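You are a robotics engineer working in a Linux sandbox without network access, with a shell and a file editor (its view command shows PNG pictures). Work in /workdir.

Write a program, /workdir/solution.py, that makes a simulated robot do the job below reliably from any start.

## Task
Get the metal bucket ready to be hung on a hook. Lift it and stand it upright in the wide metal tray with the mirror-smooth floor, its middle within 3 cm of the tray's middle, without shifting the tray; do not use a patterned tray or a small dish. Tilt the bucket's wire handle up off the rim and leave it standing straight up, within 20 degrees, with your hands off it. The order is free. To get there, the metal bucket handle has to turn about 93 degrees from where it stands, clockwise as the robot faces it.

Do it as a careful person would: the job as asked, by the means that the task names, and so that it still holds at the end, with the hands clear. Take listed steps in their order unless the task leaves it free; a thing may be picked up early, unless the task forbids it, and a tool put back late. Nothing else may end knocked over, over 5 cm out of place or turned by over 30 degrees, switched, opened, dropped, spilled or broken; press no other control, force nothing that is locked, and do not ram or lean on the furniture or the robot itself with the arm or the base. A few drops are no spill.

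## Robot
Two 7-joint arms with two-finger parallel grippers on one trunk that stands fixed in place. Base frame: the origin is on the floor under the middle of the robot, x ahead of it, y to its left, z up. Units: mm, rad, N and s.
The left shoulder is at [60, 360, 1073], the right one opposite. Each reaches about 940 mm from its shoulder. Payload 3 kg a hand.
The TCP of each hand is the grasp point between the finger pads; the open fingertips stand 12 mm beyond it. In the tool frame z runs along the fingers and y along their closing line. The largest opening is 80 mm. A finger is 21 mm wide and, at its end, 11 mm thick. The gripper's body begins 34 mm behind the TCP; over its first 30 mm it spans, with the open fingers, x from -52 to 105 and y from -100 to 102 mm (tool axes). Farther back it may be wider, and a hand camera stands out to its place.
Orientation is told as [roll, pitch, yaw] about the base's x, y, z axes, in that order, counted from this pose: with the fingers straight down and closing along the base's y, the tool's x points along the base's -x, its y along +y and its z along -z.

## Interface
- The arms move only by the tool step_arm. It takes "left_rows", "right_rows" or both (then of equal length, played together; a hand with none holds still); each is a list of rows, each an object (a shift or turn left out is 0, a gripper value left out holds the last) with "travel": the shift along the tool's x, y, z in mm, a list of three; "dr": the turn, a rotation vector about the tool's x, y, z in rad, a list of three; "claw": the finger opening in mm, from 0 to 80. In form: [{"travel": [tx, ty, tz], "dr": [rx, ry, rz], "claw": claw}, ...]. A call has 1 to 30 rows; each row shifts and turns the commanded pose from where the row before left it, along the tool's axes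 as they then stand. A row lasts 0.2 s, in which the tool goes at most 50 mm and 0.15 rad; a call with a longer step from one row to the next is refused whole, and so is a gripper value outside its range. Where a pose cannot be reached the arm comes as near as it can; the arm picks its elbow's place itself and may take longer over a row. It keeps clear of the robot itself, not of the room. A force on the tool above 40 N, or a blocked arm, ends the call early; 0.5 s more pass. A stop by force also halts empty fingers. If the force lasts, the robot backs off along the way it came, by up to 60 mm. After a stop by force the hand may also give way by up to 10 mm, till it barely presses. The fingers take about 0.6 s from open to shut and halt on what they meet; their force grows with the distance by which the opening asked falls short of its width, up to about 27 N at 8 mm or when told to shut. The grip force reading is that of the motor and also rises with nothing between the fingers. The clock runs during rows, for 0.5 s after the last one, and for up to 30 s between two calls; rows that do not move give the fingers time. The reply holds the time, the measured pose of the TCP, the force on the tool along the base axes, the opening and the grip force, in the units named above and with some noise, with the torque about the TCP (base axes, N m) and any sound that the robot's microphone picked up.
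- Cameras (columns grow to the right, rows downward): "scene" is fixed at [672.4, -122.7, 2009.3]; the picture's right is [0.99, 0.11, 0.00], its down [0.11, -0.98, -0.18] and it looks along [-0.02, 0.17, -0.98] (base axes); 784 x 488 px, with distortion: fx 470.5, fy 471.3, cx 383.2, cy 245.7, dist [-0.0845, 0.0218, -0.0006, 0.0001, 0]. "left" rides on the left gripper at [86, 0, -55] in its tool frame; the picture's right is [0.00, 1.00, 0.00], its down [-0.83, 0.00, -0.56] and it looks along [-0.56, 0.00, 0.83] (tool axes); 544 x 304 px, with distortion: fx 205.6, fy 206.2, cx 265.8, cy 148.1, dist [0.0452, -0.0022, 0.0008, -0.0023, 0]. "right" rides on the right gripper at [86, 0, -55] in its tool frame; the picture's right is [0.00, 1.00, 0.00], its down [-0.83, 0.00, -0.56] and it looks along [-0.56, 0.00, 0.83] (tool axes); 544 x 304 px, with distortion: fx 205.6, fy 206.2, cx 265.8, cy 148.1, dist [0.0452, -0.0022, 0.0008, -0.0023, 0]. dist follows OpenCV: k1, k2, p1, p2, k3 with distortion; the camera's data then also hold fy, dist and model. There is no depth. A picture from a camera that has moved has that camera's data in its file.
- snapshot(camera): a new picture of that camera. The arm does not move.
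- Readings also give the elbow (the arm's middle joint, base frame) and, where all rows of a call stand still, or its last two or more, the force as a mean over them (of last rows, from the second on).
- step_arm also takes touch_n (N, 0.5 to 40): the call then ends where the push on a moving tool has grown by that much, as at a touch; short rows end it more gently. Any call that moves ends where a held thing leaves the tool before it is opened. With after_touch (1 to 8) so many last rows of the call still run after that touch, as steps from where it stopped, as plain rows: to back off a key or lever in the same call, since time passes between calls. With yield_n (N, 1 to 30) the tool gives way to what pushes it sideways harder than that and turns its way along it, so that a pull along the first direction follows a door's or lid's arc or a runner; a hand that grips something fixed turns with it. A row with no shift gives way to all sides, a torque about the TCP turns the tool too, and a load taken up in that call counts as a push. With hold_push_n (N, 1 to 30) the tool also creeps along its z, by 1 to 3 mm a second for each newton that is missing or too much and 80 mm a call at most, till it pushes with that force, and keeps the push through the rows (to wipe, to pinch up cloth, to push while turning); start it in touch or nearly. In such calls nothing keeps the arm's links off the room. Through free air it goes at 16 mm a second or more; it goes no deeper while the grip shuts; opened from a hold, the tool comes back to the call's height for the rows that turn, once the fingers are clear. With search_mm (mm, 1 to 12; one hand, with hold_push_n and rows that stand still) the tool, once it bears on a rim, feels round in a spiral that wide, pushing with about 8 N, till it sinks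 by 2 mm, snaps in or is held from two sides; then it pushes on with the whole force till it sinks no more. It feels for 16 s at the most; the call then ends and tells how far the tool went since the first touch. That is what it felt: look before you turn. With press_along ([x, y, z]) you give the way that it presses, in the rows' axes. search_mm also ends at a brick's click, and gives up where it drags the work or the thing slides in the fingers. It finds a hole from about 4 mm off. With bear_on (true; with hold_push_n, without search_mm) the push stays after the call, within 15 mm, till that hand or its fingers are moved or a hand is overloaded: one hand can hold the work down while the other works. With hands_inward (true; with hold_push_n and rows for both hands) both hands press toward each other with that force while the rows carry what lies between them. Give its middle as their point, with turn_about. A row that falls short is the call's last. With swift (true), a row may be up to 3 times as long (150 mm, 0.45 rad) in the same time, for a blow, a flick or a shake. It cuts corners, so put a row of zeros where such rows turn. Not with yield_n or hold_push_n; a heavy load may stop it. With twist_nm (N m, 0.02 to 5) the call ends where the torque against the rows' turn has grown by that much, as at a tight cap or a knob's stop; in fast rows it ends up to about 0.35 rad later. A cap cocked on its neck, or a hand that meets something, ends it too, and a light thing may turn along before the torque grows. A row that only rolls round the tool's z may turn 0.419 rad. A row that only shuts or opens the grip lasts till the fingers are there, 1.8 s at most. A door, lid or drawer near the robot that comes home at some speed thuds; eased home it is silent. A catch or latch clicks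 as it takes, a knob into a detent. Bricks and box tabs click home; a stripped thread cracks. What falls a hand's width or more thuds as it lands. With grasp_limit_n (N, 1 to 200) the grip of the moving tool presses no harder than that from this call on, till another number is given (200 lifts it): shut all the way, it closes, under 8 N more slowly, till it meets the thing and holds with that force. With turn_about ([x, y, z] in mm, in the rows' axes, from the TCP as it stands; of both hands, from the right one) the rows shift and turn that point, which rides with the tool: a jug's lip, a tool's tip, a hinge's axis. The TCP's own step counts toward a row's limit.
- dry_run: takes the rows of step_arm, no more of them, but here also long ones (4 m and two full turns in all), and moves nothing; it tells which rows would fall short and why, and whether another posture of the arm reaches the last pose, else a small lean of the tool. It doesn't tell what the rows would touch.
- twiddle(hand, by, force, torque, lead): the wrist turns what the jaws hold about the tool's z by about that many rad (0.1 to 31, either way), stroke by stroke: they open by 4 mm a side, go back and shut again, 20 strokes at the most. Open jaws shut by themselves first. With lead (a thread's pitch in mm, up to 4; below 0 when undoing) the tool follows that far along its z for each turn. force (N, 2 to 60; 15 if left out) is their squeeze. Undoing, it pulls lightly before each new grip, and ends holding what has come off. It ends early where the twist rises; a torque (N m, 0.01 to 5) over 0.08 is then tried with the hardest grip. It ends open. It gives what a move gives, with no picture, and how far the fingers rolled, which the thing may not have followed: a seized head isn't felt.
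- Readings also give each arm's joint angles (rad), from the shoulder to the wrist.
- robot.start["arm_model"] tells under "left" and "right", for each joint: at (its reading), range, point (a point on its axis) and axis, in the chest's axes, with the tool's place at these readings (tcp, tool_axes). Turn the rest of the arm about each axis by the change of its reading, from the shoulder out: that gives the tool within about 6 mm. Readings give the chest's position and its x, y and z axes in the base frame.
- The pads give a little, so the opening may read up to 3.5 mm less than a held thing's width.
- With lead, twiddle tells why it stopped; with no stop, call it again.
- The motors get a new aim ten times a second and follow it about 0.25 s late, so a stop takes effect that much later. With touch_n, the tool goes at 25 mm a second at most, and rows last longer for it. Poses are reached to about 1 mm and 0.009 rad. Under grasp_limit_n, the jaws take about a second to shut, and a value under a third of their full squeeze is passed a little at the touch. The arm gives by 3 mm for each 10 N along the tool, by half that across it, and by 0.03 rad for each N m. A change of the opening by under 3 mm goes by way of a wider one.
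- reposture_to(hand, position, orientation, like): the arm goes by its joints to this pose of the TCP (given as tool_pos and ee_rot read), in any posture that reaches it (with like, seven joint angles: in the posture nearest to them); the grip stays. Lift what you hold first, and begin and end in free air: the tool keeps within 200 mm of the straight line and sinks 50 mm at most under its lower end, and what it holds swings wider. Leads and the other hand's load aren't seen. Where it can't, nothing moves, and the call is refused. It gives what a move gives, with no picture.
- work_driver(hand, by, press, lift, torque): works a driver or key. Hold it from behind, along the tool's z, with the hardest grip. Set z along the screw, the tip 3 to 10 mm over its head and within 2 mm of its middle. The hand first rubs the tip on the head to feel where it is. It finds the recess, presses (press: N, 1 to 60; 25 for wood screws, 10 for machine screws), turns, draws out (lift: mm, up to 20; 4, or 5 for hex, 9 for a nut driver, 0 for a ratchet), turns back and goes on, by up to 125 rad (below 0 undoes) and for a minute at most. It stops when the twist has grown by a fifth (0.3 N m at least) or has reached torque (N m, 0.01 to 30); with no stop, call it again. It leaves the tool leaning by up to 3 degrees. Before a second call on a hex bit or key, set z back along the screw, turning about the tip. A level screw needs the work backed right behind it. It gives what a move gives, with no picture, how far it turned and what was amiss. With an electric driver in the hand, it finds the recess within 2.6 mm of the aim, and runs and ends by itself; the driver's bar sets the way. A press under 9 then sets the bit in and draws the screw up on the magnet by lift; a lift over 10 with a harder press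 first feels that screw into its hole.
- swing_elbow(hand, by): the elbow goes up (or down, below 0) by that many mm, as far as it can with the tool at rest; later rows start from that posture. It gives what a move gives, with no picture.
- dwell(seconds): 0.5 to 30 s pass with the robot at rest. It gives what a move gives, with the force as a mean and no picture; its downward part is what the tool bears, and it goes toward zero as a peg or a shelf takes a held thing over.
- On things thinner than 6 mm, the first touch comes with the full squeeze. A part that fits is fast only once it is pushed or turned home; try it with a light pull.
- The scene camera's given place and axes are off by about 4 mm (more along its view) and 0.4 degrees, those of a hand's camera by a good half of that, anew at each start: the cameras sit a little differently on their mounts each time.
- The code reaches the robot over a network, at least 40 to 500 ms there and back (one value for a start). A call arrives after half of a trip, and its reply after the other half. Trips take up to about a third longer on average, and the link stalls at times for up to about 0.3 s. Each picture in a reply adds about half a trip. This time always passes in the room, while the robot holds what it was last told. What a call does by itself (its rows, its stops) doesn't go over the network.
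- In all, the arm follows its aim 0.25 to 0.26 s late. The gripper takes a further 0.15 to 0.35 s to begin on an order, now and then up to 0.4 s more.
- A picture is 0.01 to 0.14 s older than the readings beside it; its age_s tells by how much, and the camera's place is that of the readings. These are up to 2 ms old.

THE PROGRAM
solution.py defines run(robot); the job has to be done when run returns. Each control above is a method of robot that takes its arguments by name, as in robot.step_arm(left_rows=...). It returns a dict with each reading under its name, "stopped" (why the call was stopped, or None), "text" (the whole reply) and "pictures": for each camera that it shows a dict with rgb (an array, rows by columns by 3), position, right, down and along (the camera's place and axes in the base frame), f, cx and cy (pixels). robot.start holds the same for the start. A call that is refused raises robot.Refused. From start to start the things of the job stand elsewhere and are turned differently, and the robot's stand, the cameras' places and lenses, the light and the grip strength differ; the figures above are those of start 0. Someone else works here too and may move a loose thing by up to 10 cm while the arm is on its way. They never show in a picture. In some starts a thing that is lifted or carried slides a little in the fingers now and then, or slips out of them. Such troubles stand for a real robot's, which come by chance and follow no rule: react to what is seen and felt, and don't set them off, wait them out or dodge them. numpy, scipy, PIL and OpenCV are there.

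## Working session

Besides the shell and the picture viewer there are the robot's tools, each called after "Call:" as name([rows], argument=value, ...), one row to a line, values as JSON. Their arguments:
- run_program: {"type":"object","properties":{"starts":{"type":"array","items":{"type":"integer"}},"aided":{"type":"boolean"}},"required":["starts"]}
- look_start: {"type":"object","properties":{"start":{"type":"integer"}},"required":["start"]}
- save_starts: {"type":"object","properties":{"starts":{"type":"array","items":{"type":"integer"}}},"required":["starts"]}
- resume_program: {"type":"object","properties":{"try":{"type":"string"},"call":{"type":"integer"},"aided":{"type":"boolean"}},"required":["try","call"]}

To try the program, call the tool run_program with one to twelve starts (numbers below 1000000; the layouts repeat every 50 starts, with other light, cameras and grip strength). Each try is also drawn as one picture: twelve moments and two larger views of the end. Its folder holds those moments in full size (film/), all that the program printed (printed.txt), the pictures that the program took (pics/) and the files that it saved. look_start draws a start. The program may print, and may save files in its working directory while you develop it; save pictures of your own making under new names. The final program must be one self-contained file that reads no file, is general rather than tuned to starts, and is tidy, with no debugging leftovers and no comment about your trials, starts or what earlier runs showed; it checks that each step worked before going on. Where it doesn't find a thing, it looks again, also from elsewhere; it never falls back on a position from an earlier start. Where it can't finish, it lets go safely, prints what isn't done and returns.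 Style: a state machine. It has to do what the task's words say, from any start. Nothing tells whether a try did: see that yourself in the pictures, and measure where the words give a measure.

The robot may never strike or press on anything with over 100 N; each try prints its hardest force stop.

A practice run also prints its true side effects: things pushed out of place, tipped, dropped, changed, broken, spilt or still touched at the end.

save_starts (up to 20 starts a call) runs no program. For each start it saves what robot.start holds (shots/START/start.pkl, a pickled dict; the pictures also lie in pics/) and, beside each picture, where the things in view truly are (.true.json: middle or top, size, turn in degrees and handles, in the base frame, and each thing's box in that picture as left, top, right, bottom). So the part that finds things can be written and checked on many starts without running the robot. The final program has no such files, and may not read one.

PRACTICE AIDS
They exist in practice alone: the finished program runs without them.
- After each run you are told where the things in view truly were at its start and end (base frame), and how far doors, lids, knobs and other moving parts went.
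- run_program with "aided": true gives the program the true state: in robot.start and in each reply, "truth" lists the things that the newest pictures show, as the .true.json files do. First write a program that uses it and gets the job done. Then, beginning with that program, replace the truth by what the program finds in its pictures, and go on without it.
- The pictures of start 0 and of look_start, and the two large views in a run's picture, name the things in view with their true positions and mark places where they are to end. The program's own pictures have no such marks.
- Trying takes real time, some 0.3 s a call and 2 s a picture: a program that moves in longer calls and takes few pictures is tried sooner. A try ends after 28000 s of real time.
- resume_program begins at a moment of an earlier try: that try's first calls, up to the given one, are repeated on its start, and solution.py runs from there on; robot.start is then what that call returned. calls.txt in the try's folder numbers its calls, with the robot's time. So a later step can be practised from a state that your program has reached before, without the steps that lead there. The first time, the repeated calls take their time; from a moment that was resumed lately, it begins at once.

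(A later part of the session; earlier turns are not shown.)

```bash
cd /workdir && ls && cat parts/a_head.py && cat parts/c_arm.py
```

```text
e1.py
e2.py
e3.py
e4.py
e5.py
e6.py
g1.py
mont.py
parts
pics
runs
shots
solution.py
start0
tab.py
up.py
util.py
v
xlib.py
z.py
"""Stand the metal bucket in the plain tray and leave its wire handle upright.

A state machine.  The bucket and the tray are found as circles in the pictures.
If the handle does not face the carrying hand, the bucket is first slid and
turned by its lip.  One slanted finger then scoops the wire up, the hand takes
the handle with a finger under it, and sets the bucket down in the tray.

Units: mm, rad, N and s, in the robot's base frame.
"""
from dataclasses import dataclass, replace

import cv2
import numpy as np
from scipy import ndimage, optimize
from scipy.spatial.transform import Rotation

UP = np.array([0.0, 0.0, 1.0])
FLAT = np.array([1.0, 1.0, 0.0])
deg = np.radians

# The bucket, measured from the midpoint between the handle's two pivots.
HANDLE_RADIUS = 146.0
HANDLE_REST = deg(93)
LIP_RADIUS = 136.5
LIP_HEIGHT = 15.0
LIP_HALF_THICKNESS = 4.5
FOOT_RADIUS = 104.0
FOOT_DEPTH = 240.0

# The tray, measured from the table top.
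TABLE_HEIGHT = 750.0
TRAY_RADIUS = 145.0
TRAY_HEIGHT = 30.0
TRAY_FLOOR = 5.0

# The hand and the arm.
FINGERS_DOWN = np.diag([-1.0, 1.0, -1.0])
FINGERTIP = 12.0
CAMERA_PLACE = np.array([86.0, 0.0, -55.0])
CAMERA_SLANT = deg(34.2)
WRIST_BACK = 207.0
WRIST_ASIDE = 88.0
WRIST_REACH = 719.0


# ------------------------------------------------------------------ geometry

def unit(v):
    return v / np.linalg.norm(v, axis=-1, keepdims=True)


def wrap(angle):
    return (angle + np.pi) % (2 * np.pi) - np.pi


def compass(angle):
    """The level unit vector(s) at this azimuth."""
    return np.stack([np.cos(angle), np.sin(angle), np.zeros_like(angle)], -1)


def azimuth(v):
    return np.arctan2(v[1], v[0])


def level_distance(a, b):
    return float(np.linalg.norm((a - b)[:2]))


def rotation(vector):
    return Rotation.from_rotvec(vector).as_matrix()


def rotation_vector(matrix):
    return Rotation.from_matrix(matrix).as_rotvec()


def swing(a, b):
    """The shortest rotation vector that takes unit vector a to unit vector b."""
    axis = np.cross(a, b)
    size = np.linalg.norm(axis)
    return axis * (np.arctan2(size, a @ b) / size) if size > 1e-9 else np.zeros(3)


def tool_frame(z, y):
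    """Tool axes as columns: fingers along z, closing along y."""
    z = unit(z)
    y = unit(y - z * (y @ z))
    return np.stack([np.cross(y, z), y, z], 1)


@dataclass
class Bucket:
    """Where the bucket stands, and how its handle stands if that is known."""
    pivot: np.ndarray
    axis: np.ndarray
    facing: float = None
    lean: float = None

    def outward(self, angle):
        """The radial unit vector(s) of the bucket at this azimuth."""
        return compass(angle) @ rotation(swing(UP, self.axis)).T

    def ring(self, radius, height, angle):
        return self.pivot + self.axis * height + self.outward(angle) * radius

    def wire(self, facing, lean, along=0.0):
        """Points of a handle that leans from upright toward `facing`; 0 is its apex."""
        apex = self.outward(facing) * np.sin(lean) + self.axis * np.cos(lean)
        side = self.outward(facing + np.pi / 2)
        along = np.asarray(along)[..., None]
        return self.pivot + HANDLE_RADIUS * (apex * np.cos(along) + side * np.sin(along))

    @property
    def foot(self):
        return self.pivot - self.axis * FOOT_DEPTH

    @property
    def middle(self):
        return self.pivot - self.axis * (FOOT_DEPTH - LIP_HEIGHT) / 2

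    @property
    def tilt(self):
        return float(np.arccos(min(1.0, self.axis[2])))

    @property
    def handle_is_up(self):
        return self.lean is not None and abs(self.lean) < deg(45)


# -------------------------------------------------------------------- motion

class Arm:
    """One arm: its last readings, its commanded pose and its moves.

    A pose is (position, axes); a way is a list of poses joined by straight lines.
    """

    def __init__(self, robot, side):
        self.robot = robot
        self.side = side
        self.sign = 1 if side == "left" else -1
        model = robot.start["arm_model"][side]
        self.shoulder = np.add(robot.start["chest position"], model["point"][1])
        self.read(robot.start)
        self.aim = self.pose

    def read(self, reply):
        turn = Rotation.from_euler("xyz", reply[self.side + "_ee_rot"]).as_matrix()
        self.pose = (np.array(reply[self.side + "_tool_pos"], float), turn @ FINGERS_DOWN)
        self.force = np.array(reply[self.side + "_force"], float)
        self.opening = reply[self.side + "_grip_width"]
        self.stopped = reply["stopped"]

    def heading(self, point):
        return azimuth(point - self.shoulder)

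    def swing_and_twist(self, pose):
        """The hand's slant from straight down, and its turn from the wrist's mid position."""
        slant = swing(-UP, pose[1][:, 2])
        upright = rotation(-slant) @ pose[1] @ FINGERS_DOWN
        neutral = self.heading(pose[0]) - self.sign * deg(45)
        return slant, wrap(azimuth(upright[:, 0]) - neutral)

    def slack(self, way):
        """By how much the arm could stretch further on this way."""
        least = np.inf
        for position, axes in way:
            span = position - axes[:, 2] * WRIST_BACK - self.shoulder
            along = span @ axes[:, 2]
            across = np.linalg.norm(span - along * axes[:, 2]) - WRIST_ASIDE
            least = min(least, WRIST_REACH - np.hypot(along, across))
            if abs(self.swing_and_twist((position, axes))[1]) > deg(150):
                return -np.inf
        return least

    def route(self, target, start=None):
        """A straight way to a pose that keeps the wrist inside its range."""
        start = start or self.aim
        (slant0, twist0), (slant1, twist1) = map(self.swing_and_twist, (start, target))
        way = []
        for s in (0.25, 0.5, 0.75):
            position = start[0] + (target[0] - start[0]) * s
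            yaw = self.heading(position) - self.sign * deg(45) + twist0 + (twist1 - twist0) * s
            slant = slant0 + (slant1 - slant0) * s
            way.append((position, rotation(slant) @ rotation(UP * yaw) @ FINGERS_DOWN))
        return way + [target]

    def rows(self, way, step, turn):
        position, axes = self.aim
        rows = []
        for goal, goal_axes in way:
            spin = rotation_vector(axes.T @ goal_axes)
            count = int(max(1, np.ceil(np.linalg.norm(goal - position) / step),
                            np.ceil(np.linalg.norm(spin) / turn)))
            for _ in range(count):
                rows.append({"travel": (axes.T @ (goal - position) / count).tolist(),
                             "dr": (spin / count).tolist()})
                axes = axes @ rotation(spin / count)
            position = goal
        return rows

    def can_follow(self, way):
        if self.slack(way) < 5:
            return False
        try:
            reply = self.robot.dry_run(**{self.side + "_rows": self.rows(way, np.inf, np.inf)})
        except self.robot.Refused:
            return False
        return "short" not in reply["text"]

    def play(self, rows, **options):
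        reply = self.robot.step_arm(**{self.side + "_rows": rows}, **options)
        self.read(reply)
        return not self.stopped and "out of reach" not in reply["text"]

    def follow(self, way, step=40.0, turn=0.13, opening=None, **options):
        """Go along a way, `step` mm and `turn` rad a row at most.  True if it got to the end."""
        rows = self.rows(way, step, turn)
        if opening is not None:
            rows[0]["claw"] = opening
        arrived = all(self.play(rows[i:i + 30], **options) for i in range(0, len(rows), 30))
        arrived = arrived and np.linalg.norm(self.pose[0] - way[-1][0]) < 15
        self.aim = way[-1] if arrived else self.pose
        return arrived

    def shift(self, by, **options):
        return self.follow([(self.aim[0] + by, self.aim[1])], **options)

    def travel(self, target, opening=None):
        """Go through free air to a pose, by the joints if the straight way falls short."""
        way = self.route(target)
        if self.can_follow(way):
            return self.follow(way, opening=opening)
        angles = Rotation.from_matrix(target[1] @ FINGERS_DOWN).as_euler("xyz")
        try:
            self.read(self.robot.reposture_to(hand=self.side, position=target[0].tolist(),
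                                              orientation=angles.tolist()))
        except self.robot.Refused:
            return False
        self.aim = self.pose
        return not self.stopped and self.follow([target], opening=opening)

    def set_fingers(self, opening):
        if not self.play([{"claw": opening}, {}, {}]):
            self.aim = self.pose

    def load(self):
        """The weight that the hand bears, as a mean at rest."""
        if not self.play([{}] * 3):
            self.aim = self.pose
        return -self.force[2]

    def park(self):
        pose = (self.shoulder + [330.0, self.sign * 90.0, 220.0], FINGERS_DOWN)
        return np.linalg.norm(self.aim[0] - pose[0]) < 20 or self.travel(pose)

    def viewing_pose(self, eye, target):
        """The hand's pose that puts its camera at `eye`, looking at `target`."""
        along = unit(target - eye)
        axes = tool_frame(along, np.cross(UP, along)) @ rotation([0, CAMERA_SLANT, 0])
        return eye - axes @ CAMERA_PLACE, axes

    def slanted(self, outward, pitch):
        """Axes of a hand that points against `outward`, `pitch` below level, one finger over the other."""
        z = -outward * np.cos(pitch) - UP * np.sin(pitch)
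        upper = -outward * np.sin(pitch) + UP * np.cos(pitch)
        return tool_frame(z, upper * self.sign)
```

```bash
cd /workdir && cat e6.py && cat util.py mont.py up.py && ls runs
```

```text
import pickle
_log=open('log.txt','w')
def print(*a):
    _log.write(' '.join(map(str,a))+'\n'); _log.flush()
class Rec:
    def __init__(s,robot):
        s.r=robot; s.items=[]; s.truth={}
        for t in robot.start['truth']: s.truth[t['name']]=t
    def snap(s,c,tag):
        o=s.r.snapshot(camera=c)
        for t in o['truth']: s.truth[t['name']]=t
        s.items.append(dict(cam=c,tag=tag,pic=o['pictures'][c],truth={k:dict(v) for k,v in s.truth.items() if 'bucket' in k or 'plain' in k},seen=[t['name'] for t in o['truth']],clock=o.get('clock',0),keys=list(o),w=o.get(c+'_grip_width')))
        pickle.dump(s.items,open('rec.pkl','wb'))
    def bucket(s,tag=''):
        H=s.truth['metal bucket handle']; B=s.truth['metal bucket']
        c=np.array(H['pivot']); ax=unit(c-np.array(B['centre'])); hx=np.array(H['axis'])
        b=Bucket(c,ax,azimuth(hx)-np.pi/2,deg(H['now']))
        print(tag,'pivot',H['pivot'],'tilt',B['tilt'],'facing',round(np.degrees(wrap(b.facing))),'now',H['now'],'tray',s.truth['plain metal tray']['centre'],s.truth['plain metal tray']['tilt'])
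        return b
    def tray(s): return np.array(s.truth['plain metal tray']['centre'])

def look(rec,arm,b,off,tag):
    near=arm.heading(b.pivot)+np.pi
    for rho,H in ((290,240),(330,220),(380,200),(440,190),(500,190)):
        pose=arm.viewing_pose(b.pivot+compass(off)*rho+UP*(H+15),b.pivot-UP*10)
        if arm.slack([pose])>15: break
    ok=arm.travel(pose,opening=80); rec.snap(arm.side,tag)
    if not ok: print('look failed',arm.side,arm.stopped)

def run(robot):
    rec=Rec(robot); L,R=Arm(robot,'left'),Arm(robot,'right')
    b=rec.bucket('start')
    for attempt in range(5):
        look(rec,L,b,deg(135),'inspect'); look(rec,R,b,deg(-130),'inspect'); rec.snap('scene','inspect')
        b2=rec.bucket('inspect'); T=rec.tray()
        if level_distance(b2.pivot,b.pivot)>40: b=b2; continue
        b=b2
        off=wrap(b.facing-(R.heading(b.pivot)+np.pi))
        if b.handle_is_up or (deg(-20)<off<deg(55) and level_distance(b.pivot,R.shoulder)<840): break
        R.park()
        e=unit((b.pivot-T)*FLAT); d=level_distance(b.pivot,T)
        while d>310 and level_distance(T+e*d,R.shoulder)>780: d-=5
        G=(T+e*d)*FLAT+UP*b.pivot[2]; turn=wrap(R.heading(G)+np.pi+deg(20)-b.facing)
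        best=None
        for f in (1,.75,.5,.25):
            for psi in deg(np.arange(0,360,10)):
                if abs(abs(wrap(psi-b.facing))-np.pi/2)<deg(20): continue
                way=[]
                for s in np.linspace(0,1,9):
                    o=compass(psi+turn*f*s); way.append((b.pivot+(G-b.pivot)*s+o*LIP_RADIUS+UP*14,L.slanted(o,deg(80))))
                sl=L.slack([(way[0][0]+UP*70,way[0][1])]+way+[(way[-1][0]+UP*60,way[-1][1])])
                if sl>12 and (best is None or sl>best[0]): best=(sl,psi,way,f)
            if best: break
        sl,psi,way,f=best; print('turn',np.degrees(turn).round(),'f',f,'psi',np.degrees(psi).round(),'slack',round(sl),G.round())
        print(L.travel((way[0][0]+UP*70,way[0][1]),opening=45)); rec.snap('left','prepinch'); b2=rec.bucket('prepinch')
        if level_distance(b2.pivot,b.pivot)>8: b=b2; L.shift(UP*60); continue
        print('dry',L.can_follow(way),L.follow(way[:1],step=8,touch_n=6),L.stopped); L.set_fingers(0); print('w',L.opening)
        print('drag',L.follow(way[1:],step=12,turn=.07),L.stopped,L.opening,L.force); L.set_fingers(45); L.shift(UP*60); rec.snap('left','afterturn'); b=rec.bucket('turned')
    L.park()
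    W=50; be=deg(45)
    for attempt in range(3):
        a=b.outward(b.facing); ax=R.slanted(a,be); z=ax[:,2]; u=ax[:,1]*R.sign
        tip=lambda r,h:(b.pivot+a*r+b.axis*h-z*FINGERTIP+u*W/2,ax)
        print(R.travel(tip(165,60),opening=W)); rec.snap('right','prescoop'); b2=rec.bucket('prescoop')
        if level_distance(b2.pivot,b.pivot)<6: break
        b=b2
    print(R.follow([tip(162,-24)],step=15,touch_n=6),R.stopped); rec.snap('right','low'); rec.bucket('low')
    print(R.follow([tip(138,-24),tip(138,30)],step=5),R.stopped); rec.snap('right','risen'); rec.bucket('risen')
    print(R.follow([(b.wire(b.facing,deg(l))+u*(W/2-2)+z*4,ax) for l in range(65,-1,-13)],step=12),R.stopped); rec.snap('right','top'); b=rec.bucket('top')
    ax=R.slanted(a,deg(12)); top=b.wire(b.facing,0.)
    print(R.follow([(top+ax[:,2]*DEEP+UP*(2+DEEP*.2),ax)],step=10,turn=.1),R.stopped); rec.snap('right','pregrip'); b=rec.bucket('pregrip')
    R.set_fingers(0); print('w',R.opening,R.force)
    print('lift',R.shift(UP*(TABLE_HEIGHT+TRAY_HEIGHT+20-b.foot[2]),step=6),R.stopped,R.opening,R.load()); rec.snap('right','hang'); b=rec.bucket('hang'); rec.snap('scene','hang'); T=rec.tray()
    print('offset',(b.foot-R.pose[0]).round())
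    ax2=R.slanted(-compass(R.heading(T)+deg(25)),deg(12)); p0=R.aim[0]; p1=T*FLAT+UP*p0[2]+ax2[:,2]*FLAT*DEEP; sp=rotation_vector(ax2@ax.T)
    way=[(p0+(p1-p0)*s,rotation(sp*s)@ax) for s in (1-np.cos(np.linspace(0,np.pi,25)[1:]))/2]
    print('carry',R.follow(way),R.stopped,R.opening,R.load()); rec.snap('right','hover'); b=rec.bucket('hover'); rec.snap('scene','hover')
    print('offset',(b.foot-R.pose[0]).round())
    obs=L.viewing_pose(T+compass(deg(115))*380+UP*380,T+UP*110)
    print('obs',L.slack([obs]),L.travel(obs,opening=80)); rec.snap('left','hover'); b=rec.bucket('hover'); T=rec.tray()
    if R.opening>0.8:
        R.shift((T-b.foot)*FLAT,step=4); R.shift(-UP*(b.foot[2]-763),step=6)
        print('down',R.shift(-UP*16,step=1.5,touch_n=5),R.stopped,R.pose[0],R.load())
        for k in range(8):
            R.shift(-UP*1.5); ld=R.load(); print('  step',R.pose[0],ld)
            if ld<3: break
    R.set_fingers(35); rec.snap('right','released'); rec.bucket('released')
    R.shift(-R.aim[1][:,2]*70,step=12); rec.snap('right','back'); rec.snap('left','final'); b=rec.bucket('back')
    R.shift(-R.aim[1][:,2]*60+UP*50); look(rec,R,b,R.heading(b.pivot)+np.pi+deg(10),'final'); rec.snap('scene','final'); rec.bucket('final')
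DEEP=8
import json,pickle,numpy as np,cv2
def load(i):
    s=pickle.load(open(f'shots/{i}/start.pkl','rb'))
    t={x['name']:x for c in ('left','right','scene') for x in json.load(open(f'shots/{i}/pics/000_{c}.true.json'))['things']}
    return s,t
def loadpic(path):
    p=json.load(open(path[:-4]+'.json'))
    for k in ('position','right','down','along','dist'): p[k]=np.array(p[k],float)
    p['rgb']=cv2.imread(path)[:,:,::-1].copy()
    return p
def proj(p,P):
    P=np.asarray(P,float)-p['position']
    z=P@p['along']; x=P@p['right']/z; y=P@p['down']/z
    k1,k2,p1,p2,k3=p['dist']; r=x*x+y*y; g=1+r*(k1+r*(k2+r*k3))
    return np.stack([p['f']*(x*g+2*p1*x*y+p2*(r+2*x*x))+p['cx'],p['fy']*(y*g+p1*(r+2*y*y)+2*p2*x*y)+p['cy']],-1)
import sys,cv2,numpy as np
def mont(ims,cols,out):
    h=max(i.shape[0] for i in ims); w=max(i.shape[1] for i in ims)
    rows=(len(ims)+cols-1)//cols
    M=np.zeros((rows*h,cols*w,3),np.uint8)
    for k,i in enumerate(ims):
        M[(k//cols)*h:(k//cols)*h+i.shape[0],(k%cols)*w:(k%cols)*w+i.shape[1]]=i
    cv2.imwrite(out,M)
if __name__=='__main__':
    out=sys.argv[1]; cols=int(sys.argv[2])
    ims=[]
    for f in sys.argv[3:]:
        i=cv2.imread(f); cv2.putText(i,f[-32:],(5,15),0,0.5,(0,255,0),1); ims.append(i)
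    mont(ims,cols,out)
import sys,cv2,numpy as np
from mont import mont
out=sys.argv[1]; cols=int(sys.argv[2]); S=float(sys.argv[3]); ims=[]
for f in sys.argv[4:]:
    i=cv2.resize(cv2.imread(f),None,fx=S,fy=S,interpolation=cv2.INTER_CUBIC); i=(255*(i/255.)**0.75).astype(np.uint8); cv2.putText(i,f[-30:],(5,15),0,0.5,(0,255,0),1); ims.append(i)
mont(ims,cols,out)
003_start1
004_start1
005_start1
006_start3
007_start3
008_start0
008_start2
008_start4
008_start7
009_start0
009_start2
010_start10
010_start11
010_start12
010_start13
010_start14
010_start16
010_start4
010_start5
010_start6
010_start7
010_start8
010_start9
```

```bash
cd /workdir && for s in 4 5 6 7 8 9; do echo "=== $s"; cut -c1-170 runs/010_start$s/log.txt; done
```

```text
=== 4
start pivot [711.0, 116.0, 990.0] tilt 0 facing -18 now 93.0 tray [741.0, -300.0, 765.0] 0
inspect pivot [711.0, 116.0, 990.0] tilt 0 facing -18 now 93.0 tray [741.0, -300.0, 765.0] 0
turn -110.0 f 1 psi 220.0 slack 142 [715.  61. 990.]
True
prepinch pivot [711.0, 116.0, 990.0] tilt 0 facing -18 now 93.0 tray [741.0, -300.0, 765.0] 0
dry True True None
w 8.5
drag True None 8.4 [1.4 1.5 3.8]
turned pivot [712.0, 62.0, 990.0] tilt 0 facing -129 now 93.0 tray [741.0, -300.0, 765.0] 0
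inspect pivot [712.0, 62.0, 990.0] tilt 0 facing -129 now 93.0 tray [741.0, -300.0, 765.0] 0
True
prescoop pivot [712.0, 62.0, 990.0] tilt 0 facing -129 now 93.0 tray [741.0, -300.0, 765.0] 0
True None
low pivot [712.0, 62.0, 990.0] tilt 0 facing -129 now 93.0 tray [741.0, -300.0, 765.0] 0
True None
risen pivot [712.0, 62.0, 990.0] tilt 0 facing -129 now 75.1 tray [741.0, -300.0, 765.0] 0
True None
top pivot [712.0, 62.0, 990.0] tilt 0 facing -129 now -0.7 tray [741.0, -300.0, 765.0] 0
True None
pregrip pivot [712.0, 62.0, 990.0] tilt 0 facing -129 now -0.9 tray [741.0, -300.0, 765.0] 0
w 5.1 [ 0.6  0.1 -3.6]
lift True None 5.1 10.0
hang pivot [713.0, 64.0, 1043.0] tilt 0 facing -129 now -0.4 tray [741.0, -300.0, 765.0] 0
offset [  -4.   -4. -384.]
carry True None 5.1 10.1
hover pivot [744.0, -298.0, 1044.0] tilt 0 facing -150 now 0.4 tray [741.0, -300.0, 765.0] 0
offset [  -4.   -2. -384.]
obs 129.41241147137157 True
hover pivot [744.0, -298.0, 1044.0] tilt 0 facing -150 now 0.3 tray [741.0, -300.0, 765.0] 0
down False stopped in row 8 (right hand): the force on the tool changed by as much as was asked; the commanded pose now lies on the row's line, as far along as the tool g
  step [ 744.3 -298.7 1138.9] 0.1
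released pivot [741.0, -301.0, 995.0] tilt 0 facing -150 now 0.3 tray [741.0, -300.0, 765.0] 0
back pivot [741.0, -301.0, 995.0] tilt 0 facing -150 now 0.3 tray [741.0, -300.0, 765.0] 0
final pivot [741.0, -301.0, 995.0] tilt 0 facing -150 now 0.3 tray [741.0, -300.0, 765.0] 0
=== 5
start pivot [752.0, 163.0, 993.0] tilt 2 facing 89 now 93.0 tray [662.0, -281.0, 765.0] 0
inspect pivot [752.0, 163.0, 993.0] tilt 2 facing 89 now 93.0 tray [662.0, -281.0, 765.0] 0
turn 142.0 f 1 psi 90.0 slack 56 [727.  40. 993.]
True
prepinch pivot [752.0, 163.0, 993.0] tilt 2 facing 89 now 93.0 tray [662.0, -281.0, 765.0] 0
dry True True None
w 8.5
drag True None 8.5 [-1.1  0.7  0.9]
turned pivot [724.0, 40.0, 993.0] tilt 1 facing -128 now 93.0 tray [662.0, -281.0, 765.0] 0
inspect pivot [724.0, 40.0, 993.0] tilt 1 facing -128 now 93.0 tray [662.0, -281.0, 765.0] 0
True
prescoop pivot [724.0, 40.0, 993.0] tilt 1 facing -128 now 93.0 tray [662.0, -281.0, 765.0] 0
True None
low pivot [723.0, 40.0, 993.0] tilt 2 facing -128 now 93.0 tray [662.0, -281.0, 765.0] 0
True None
risen pivot [723.0, 40.0, 993.0] tilt 2 facing -128 now 76.0 tray [662.0, -281.0, 765.0] 0
True None
top pivot [723.0, 40.0, 993.0] tilt 2 facing -128 now -0.1 tray [662.0, -281.0, 765.0] 0
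True None
pregrip pivot [723.0, 40.0, 993.0] tilt 2 facing -128 now -0.2 tray [662.0, -281.0, 765.0] 0
w 5.2 [ 0.2  0.2 -3.6]
lift True None 5.2 10.2
hang pivot [723.0, 41.0, 1045.0] tilt 1 facing -128 now 0.4 tray [662.0, -281.0, 765.0] 0
offset [   3.   -9. -383.]
carry True None 5.0 10.2
hover pivot [672.0, -283.0, 1043.0] tilt 4 facing -146 now 0.4 tray [662.0, -281.0, 765.0] 0
offset [  12.  -18. -384.]
obs 199.44614023527265 True
hover pivot [672.0, -282.0, 1043.0] tilt 4 facing -146 now 0.3 tray [662.0, -281.0, 765.0] 0
down False stopped in row 3 (right hand): the force on the tool changed by as much as was asked; the commanded pose now lies on the row's line, as far along as the tool g
  step [ 648.1 -261.6 1146.5] 1.0
released pivot [658.0, -276.0, 995.0] tilt 0 facing -146 now 0.4 tray [662.0, -281.0, 765.0] 0
back pivot [658.0, -276.0, 995.0] tilt 0 facing -146 now 0.4 tray [662.0, -281.0, 765.0] 0
final pivot [658.0, -276.0, 995.0] tilt 0 facing -146 now 0.4 tray [662.0, -281.0, 765.0] 0
=== 6
start pivot [713.0, 165.0, 993.0] tilt 1 facing -10 now 93.0 tray [670.0, -200.0, 765.0] 0
inspect pivot [713.0, 165.0, 993.0] tilt 1 facing -10 now 93.0 tray [670.0, -200.0, 765.0] 0
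turn -114.0 f 1 psi 220.0 slack 165 [706. 105. 993.]
True
prepinch pivot [713.0, 165.0, 993.0] tilt 1 facing -10 now 93.0 tray [670.0, -200.0, 765.0] 0
dry True True None
w 10.6
drag True None 11.8 [-0.4  1.4  3.6]
turned pivot [727.0, 116.0, 993.0] tilt 2 facing -113 now 93.0 tray [670.0, -200.0, 765.0] 0
inspect pivot [727.0, 116.0, 993.0] tilt 2 facing -113 now 93.0 tray [670.0, -200.0, 765.0] 0
True
prescoop pivot [727.0, 116.0, 993.0] tilt 2 facing -113 now 93.0 tray [670.0, -200.0, 765.0] 0
True None
low pivot [727.0, 115.0, 993.0] tilt 2 facing -113 now 93.0 tray [670.0, -200.0, 765.0] 0
True None
risen pivot [727.0, 116.0, 993.0] tilt 2 facing -113 now 75.8 tray [670.0, -200.0, 765.0] 0
True None
top pivot [727.0, 117.0, 993.0] tilt 2 facing -113 now -0.6 tray [670.0, -200.0, 765.0] 0
True None
pregrip pivot [727.0, 117.0, 993.0] tilt 2 facing -113 now -0.8 tray [670.0, -200.0, 765.0] 0
w 5.1 [ 0.8 -0.3 -5.1]
lift True None 5.1 8.9
hang pivot [727.0, 121.0, 1043.0] tilt 1 facing -113 now -0.3 tray [670.0, -200.0, 765.0] 0
offset [   4.   -4. -384.]
carry True None 4.9 9.4
hover pivot [679.0, -200.0, 1043.0] tilt 4 facing -139 now 0.3 tray [670.0, -200.0, 765.0] 0
offset [  13.  -20. -384.]
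obs 231.35090450668986 True
hover pivot [680.0, -201.0, 1043.0] tilt 5 facing -139 now 0.2 tray [670.0, -200.0, 765.0] 0
down False stopped in row 3 (right hand): the force on the tool changed by as much as was asked; the commanded pose now lies on the row's line, as far along as the tool g
  step [ 655.1 -179.3 1146.5] 1.4
released pivot [668.0, -194.0, 995.0] tilt 0 facing -139 now 0.5 tray [670.0, -200.0, 765.0] 0
back pivot [668.0, -194.0, 995.0] tilt 0 facing -139 now 0.5 tray [670.0, -200.0, 765.0] 0
final pivot [668.0, -194.0, 995.0] tilt 0 facing -139 now 0.5 tray [670.0, -200.0, 765.0] 0
=== 7
start pivot [789.0, 378.0, 993.0] tilt 2 facing -61 now 93.0 tray [771.0, -202.0, 765.0] 0
inspect pivot [789.0, 378.0, 993.0] tilt 2 facing -61 now 93.0 tray [771.0, -202.0, 765.0] 0
turn -67.0 f 1 psi 230.0 slack 142 [780. 103. 993.]
True
prepinch pivot [789.0, 378.0, 993.0] tilt 2 facing -61 now 93.0 tray [771.0, -202.0, 765.0] 0
dry True True None
w 10.4
drag True None 8.9 [-5.2  0.7  8.1]
turned pivot [845.0, 283.0, 994.0] tilt 0 facing -117 now 93.0 tray [771.0, -202.0, 765.0] 0
inspect pivot [845.0, 283.0, 994.0] tilt 0 facing -117 now 93.0 tray [771.0, -202.0, 765.0] 0
turn -12.0 f 1 psi 180.0 slack 146 [817. 100. 994.]
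True
prepinch pivot [845.0, 283.0, 994.0] tilt 0 facing -117 now 93.0 tray [771.0, -202.0, 765.0] 0
dry True True None
w 8.5
drag True None 8.6 [-2.3  6.4  7.3]
turned pivot [827.0, 141.0, 994.0] tilt 0 facing -129 now 93.0 tray [771.0, -202.0, 765.0] 0
inspect pivot [827.0, 141.0, 994.0] tilt 0 facing -129 now 93.0 tray [771.0, -202.0, 765.0] 0
turn 1.0 f 1 psi 170.0 slack 142 [821. 102. 994.]
True
prepinch pivot [827.0, 141.0, 994.0] tilt 0 facing -129 now 93.0 tray [771.0, -202.0, 765.0] 0
dry True True None
w 8.4
drag True None 8.4 [-0.6  2.9  1.2]
turned pivot [821.0, 106.0, 994.0] tilt 1 facing -128 now 93.0 tray [771.0, -202.0, 765.0] 0
inspect pivot [821.0, 106.0, 994.0] tilt 1 facing -128 now 93.0 tray [771.0, -202.0, 765.0] 0
turn -1.0 f 1 psi 170.0 slack 140 [820. 101. 994.]
True
prepinch pivot [821.0, 106.0, 994.0] tilt 1 facing -128 now 93.0 tray [771.0, -202.0, 765.0] 0
dry True True None
w 8.7
drag True None 8.7 [-1.   5.   1.6]
turned pivot [821.0, 104.0, 994.0] tilt 1 facing -129 now 93.0 tray [771.0, -202.0, 765.0] 0
inspect pivot [821.0, 104.0, 994.0] tilt 1 facing -129 now 93.0 tray [771.0, -202.0, 765.0] 0
turn 0.0 f 1 psi 170.0 slack 140 [820.  99. 994.]
True
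prepinch pivot [821.0, 104.0, 994.0] tilt 1 facing -129 now 93.0 tray [771.0, -202.0, 765.0] 0
dry True True None
w 8.5
drag True None 8.5 [0.3 2.6 0. ]
turned pivot [820.0, 103.0, 994.0] tilt 1 facing -129 now 93.0 tray [771.0, -202.0, 765.0] 0
True
prescoop pivot [820.0, 103.0, 994.0] tilt 1 facing -129 now 93.0 tray [771.0, -202.0, 765.0] 0
True None
low pivot [820.0, 103.0, 994.0] tilt 1 facing -129 now 93.0 tray [771.0, -202.0, 765.0] 0
True None
risen pivot [820.0, 103.0, 994.0] tilt 1 facing -129 now 75.2 tray [771.0, -202.0, 765.0] 0
False None
top pivot [820.0, 103.0, 994.0] tilt 1 facing -129 now 1.2 tray [771.0, -202.0, 765.0] 0
True None
pregrip pivot [820.0, 103.0, 994.0] tilt 1 facing -129 now 1.2 tray [771.0, -202.0, 765.0] 0
w 5.1 [ 0.8  0.7 -4.2]
lift True None 5.1 9.9
hang pivot [817.0, 106.0, 1044.0] tilt 1 facing -129 now 0.5 tray [771.0, -202.0, 765.0] 0
offset [  -7.   -3. -384.]
carry True None 5.1 9.3
hover pivot [770.0, -200.0, 1045.0] tilt 1 facing -143 now 0.5 tray [771.0, -202.0, 765.0] 0
offset [ -10.   -2. -384.]
obs 147.39857258246423 True
hover pivot [770.0, -200.0, 1045.0] tilt 1 facing -143 now 0.4 tray [771.0, -202.0, 765.0] 0
down False stopped in row 8 (right hand): the force on the tool changed by as much as was asked; the commanded pose now lies on the row's line, as far along as the tool g
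  step [ 778.1 -199.3 1139.2] 1.8
released pivot [772.0, -201.0, 995.0] tilt 0 facing -143 now 0.7 tray [771.0, -202.0, 765.0] 0
back pivot [772.0, -201.0, 995.0] tilt 0 facing -143 now 0.7 tray [771.0, -202.0, 765.0] 0
final pivot [772.0, -201.0, 995.0] tilt 0 facing -143 now 0.7 tray [771.0, -202.0, 765.0] 0
=== 8
start pivot [780.0, 295.0, 993.0] tilt 2 facing 106 now 93.0 tray [728.0, -195.0, 765.0] 0
inspect pivot [780.0, 295.0, 993.0] tilt 2 facing 106 now 93.0 tray [728.0, -195.0, 765.0] 0
turn 128.0 f 1 psi 100.0 slack 75 [760. 111. 993.]
True
prepinch pivot [780.0, 295.0, 993.0] tilt 2 facing 106 now 93.0 tray [728.0, -195.0, 765.0] 0
dry True True None
w 9.0
drag True None 8.6 [-0.1  1.8 -0.3]
turned pivot [764.0, 104.0, 992.0] tilt 1 facing -131 now 93.0 tray [728.0, -195.0, 765.0] 0
inspect pivot [764.0, 104.0, 992.0] tilt 1 facing -131 now 93.0 tray [728.0, -195.0, 765.0] 0
turn 5.0 f 1 psi 160.0 slack 193 [764. 104. 992.]
True
prepinch pivot [764.0, 104.0, 992.0] tilt 1 facing -131 now 93.0 tray [728.0, -195.0, 765.0] 0
dry True True None
w 10.3
drag True None 10.2 [-0.9  1.7  2.4]
turned pivot [760.0, 101.0, 993.0] tilt 1 facing -128 now 93.0 tray [728.0, -195.0, 765.0] 0
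inspect pivot [760.0, 101.0, 993.0] tilt 1 facing -128 now 93.0 tray [728.0, -195.0, 765.0] 0
True
prescoop pivot [760.0, 101.0, 993.0] tilt 1 facing -128 now 93.0 tray [728.0, -195.0, 765.0] 0
True None
low pivot [760.0, 101.0, 993.0] tilt 1 facing -128 now 93.0 tray [728.0, -195.0, 765.0] 0
True None
risen pivot [761.0, 102.0, 992.0] tilt 1 facing -128 now 76.1 tray [728.0, -195.0, 765.0] 0
True None
top pivot [761.0, 102.0, 992.0] tilt 1 facing -128 now -0.5 tray [728.0, -195.0, 765.0] 0
True None
pregrip pivot [761.0, 102.0, 992.0] tilt 1 facing -128 now -0.5 tray [728.0, -195.0, 765.0] 0
w 5.1 [ 1.   0.  -4.2]
lift True None 5.1 9.9
hang pivot [762.0, 101.0, 1044.0] tilt 2 facing -128 now 0.2 tray [728.0, -195.0, 765.0] 0
offset [   5.  -10. -384.]
carry True None 5.1 9.4
hover pivot [731.0, -196.0, 1044.0] tilt 1 facing -141 now 0.1 tray [728.0, -195.0, 765.0] 0
offset [  -1.   -9. -384.]
obs 185.97094470541072 True
hover pivot [731.0, -196.0, 1044.0] tilt 1 facing -142 now 0.1 tray [728.0, -195.0, 765.0] 0
down False stopped in row 7 (right hand): the force on the tool changed by as much as was asked; the commanded pose now lies on the row's line, as far along as the tool g
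  step [ 726.9 -186.1 1140.9] 1.3
released pivot [727.0, -193.0, 995.0] tilt 0 facing -142 now 0.5 tray [728.0, -195.0, 765.0] 0
back pivot [727.0, -193.0, 995.0] tilt 0 facing -142 now 0.5 tray [728.0, -195.0, 765.0] 0
final pivot [727.0, -193.0, 995.0] tilt 0 facing -142 now 0.5 tray [728.0, -195.0, 765.0] 0
=== 9
start pivot [784.0, 328.0, 992.0] tilt 1 facing 168 now 93.0 tray [770.0, -250.0, 765.0] 0
inspect pivot [784.0, 328.0, 992.0] tilt 1 facing 168 now 93.0 tray [770.0, -250.0, 765.0] 0
turn 62.0 f 1 psi 130.0 slack 131 [777.  58. 992.]
True
prepinch pivot [784.0, 328.0, 992.0] tilt 1 facing 168 now 93.0 tray [770.0, -250.0, 765.0] 0
dry True True None
w 8.3
drag True None 8.3 [-1.1  5.   3.3]
turned pivot [770.0, 84.0, 992.0] tilt 1 facing -125 now 93.0 tray [770.0, -250.0, 765.0] 0
inspect pivot [770.0, 84.0, 992.0] tilt 1 facing -125 now 93.0 tray [770.0, -250.0, 765.0] 0
True
prescoop pivot [770.0, 84.0, 992.0] tilt 1 facing -125 now 93.0 tray [770.0, -250.0, 765.0] 0
True None
low pivot [770.0, 83.0, 992.0] tilt 1 facing -125 now 93.0 tray [770.0, -250.0, 765.0] 0
True None
risen pivot [770.0, 84.0, 992.0] tilt 1 facing -125 now 75.4 tray [770.0, -250.0, 765.0] 0
True None
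top pivot [770.0, 84.0, 992.0] tilt 1 facing -125 now -1.5 tray [770.0, -250.0, 765.0] 0
True None
pregrip pivot [770.0, 84.0, 992.0] tilt 1 facing -125 now -1.6 tray [770.0, -250.0, 765.0] 0
w 4.9 [ 0.1 -0.5 -3.4]
lift True None 4.9 10.6
hang pivot [773.0, 89.0, 1043.0] tilt 1 facing -125 now -0.1 tray [770.0, -250.0, 765.0] 0
offset [   2.   -4. -385.]
carry True None 4.9 9.8
hover pivot [778.0, -246.0, 1045.0] tilt 1 facing -146 now 0.6 tray [770.0, -250.0, 765.0] 0
offset [   0.   -3. -384.]
obs 129.20428490299582 True
hover pivot [778.0, -246.0, 1044.0] tilt 1 facing -146 now 0.4 tray [770.0, -250.0, 765.0] 0
down False stopped in row 7 (right hand): the force on the tool changed by as much as was asked; the commanded pose now lies on the row's line, as far along as the tool g
  step [ 767.9 -247.4 1140.7] 0.5
released pivot [770.0, -250.0, 995.0] tilt 0 facing -146 now 0.6 tray [770.0, -250.0, 765.0] 0
back pivot [770.0, -250.0, 995.0] tilt 0 facing -146 now 0.6 tray [770.0, -250.0, 765.0] 0
final pivot [770.0, -250.0, 995.0] tilt 0 facing -146 now 0.6 tray [770.0, -250.0, 765.0] 0
```

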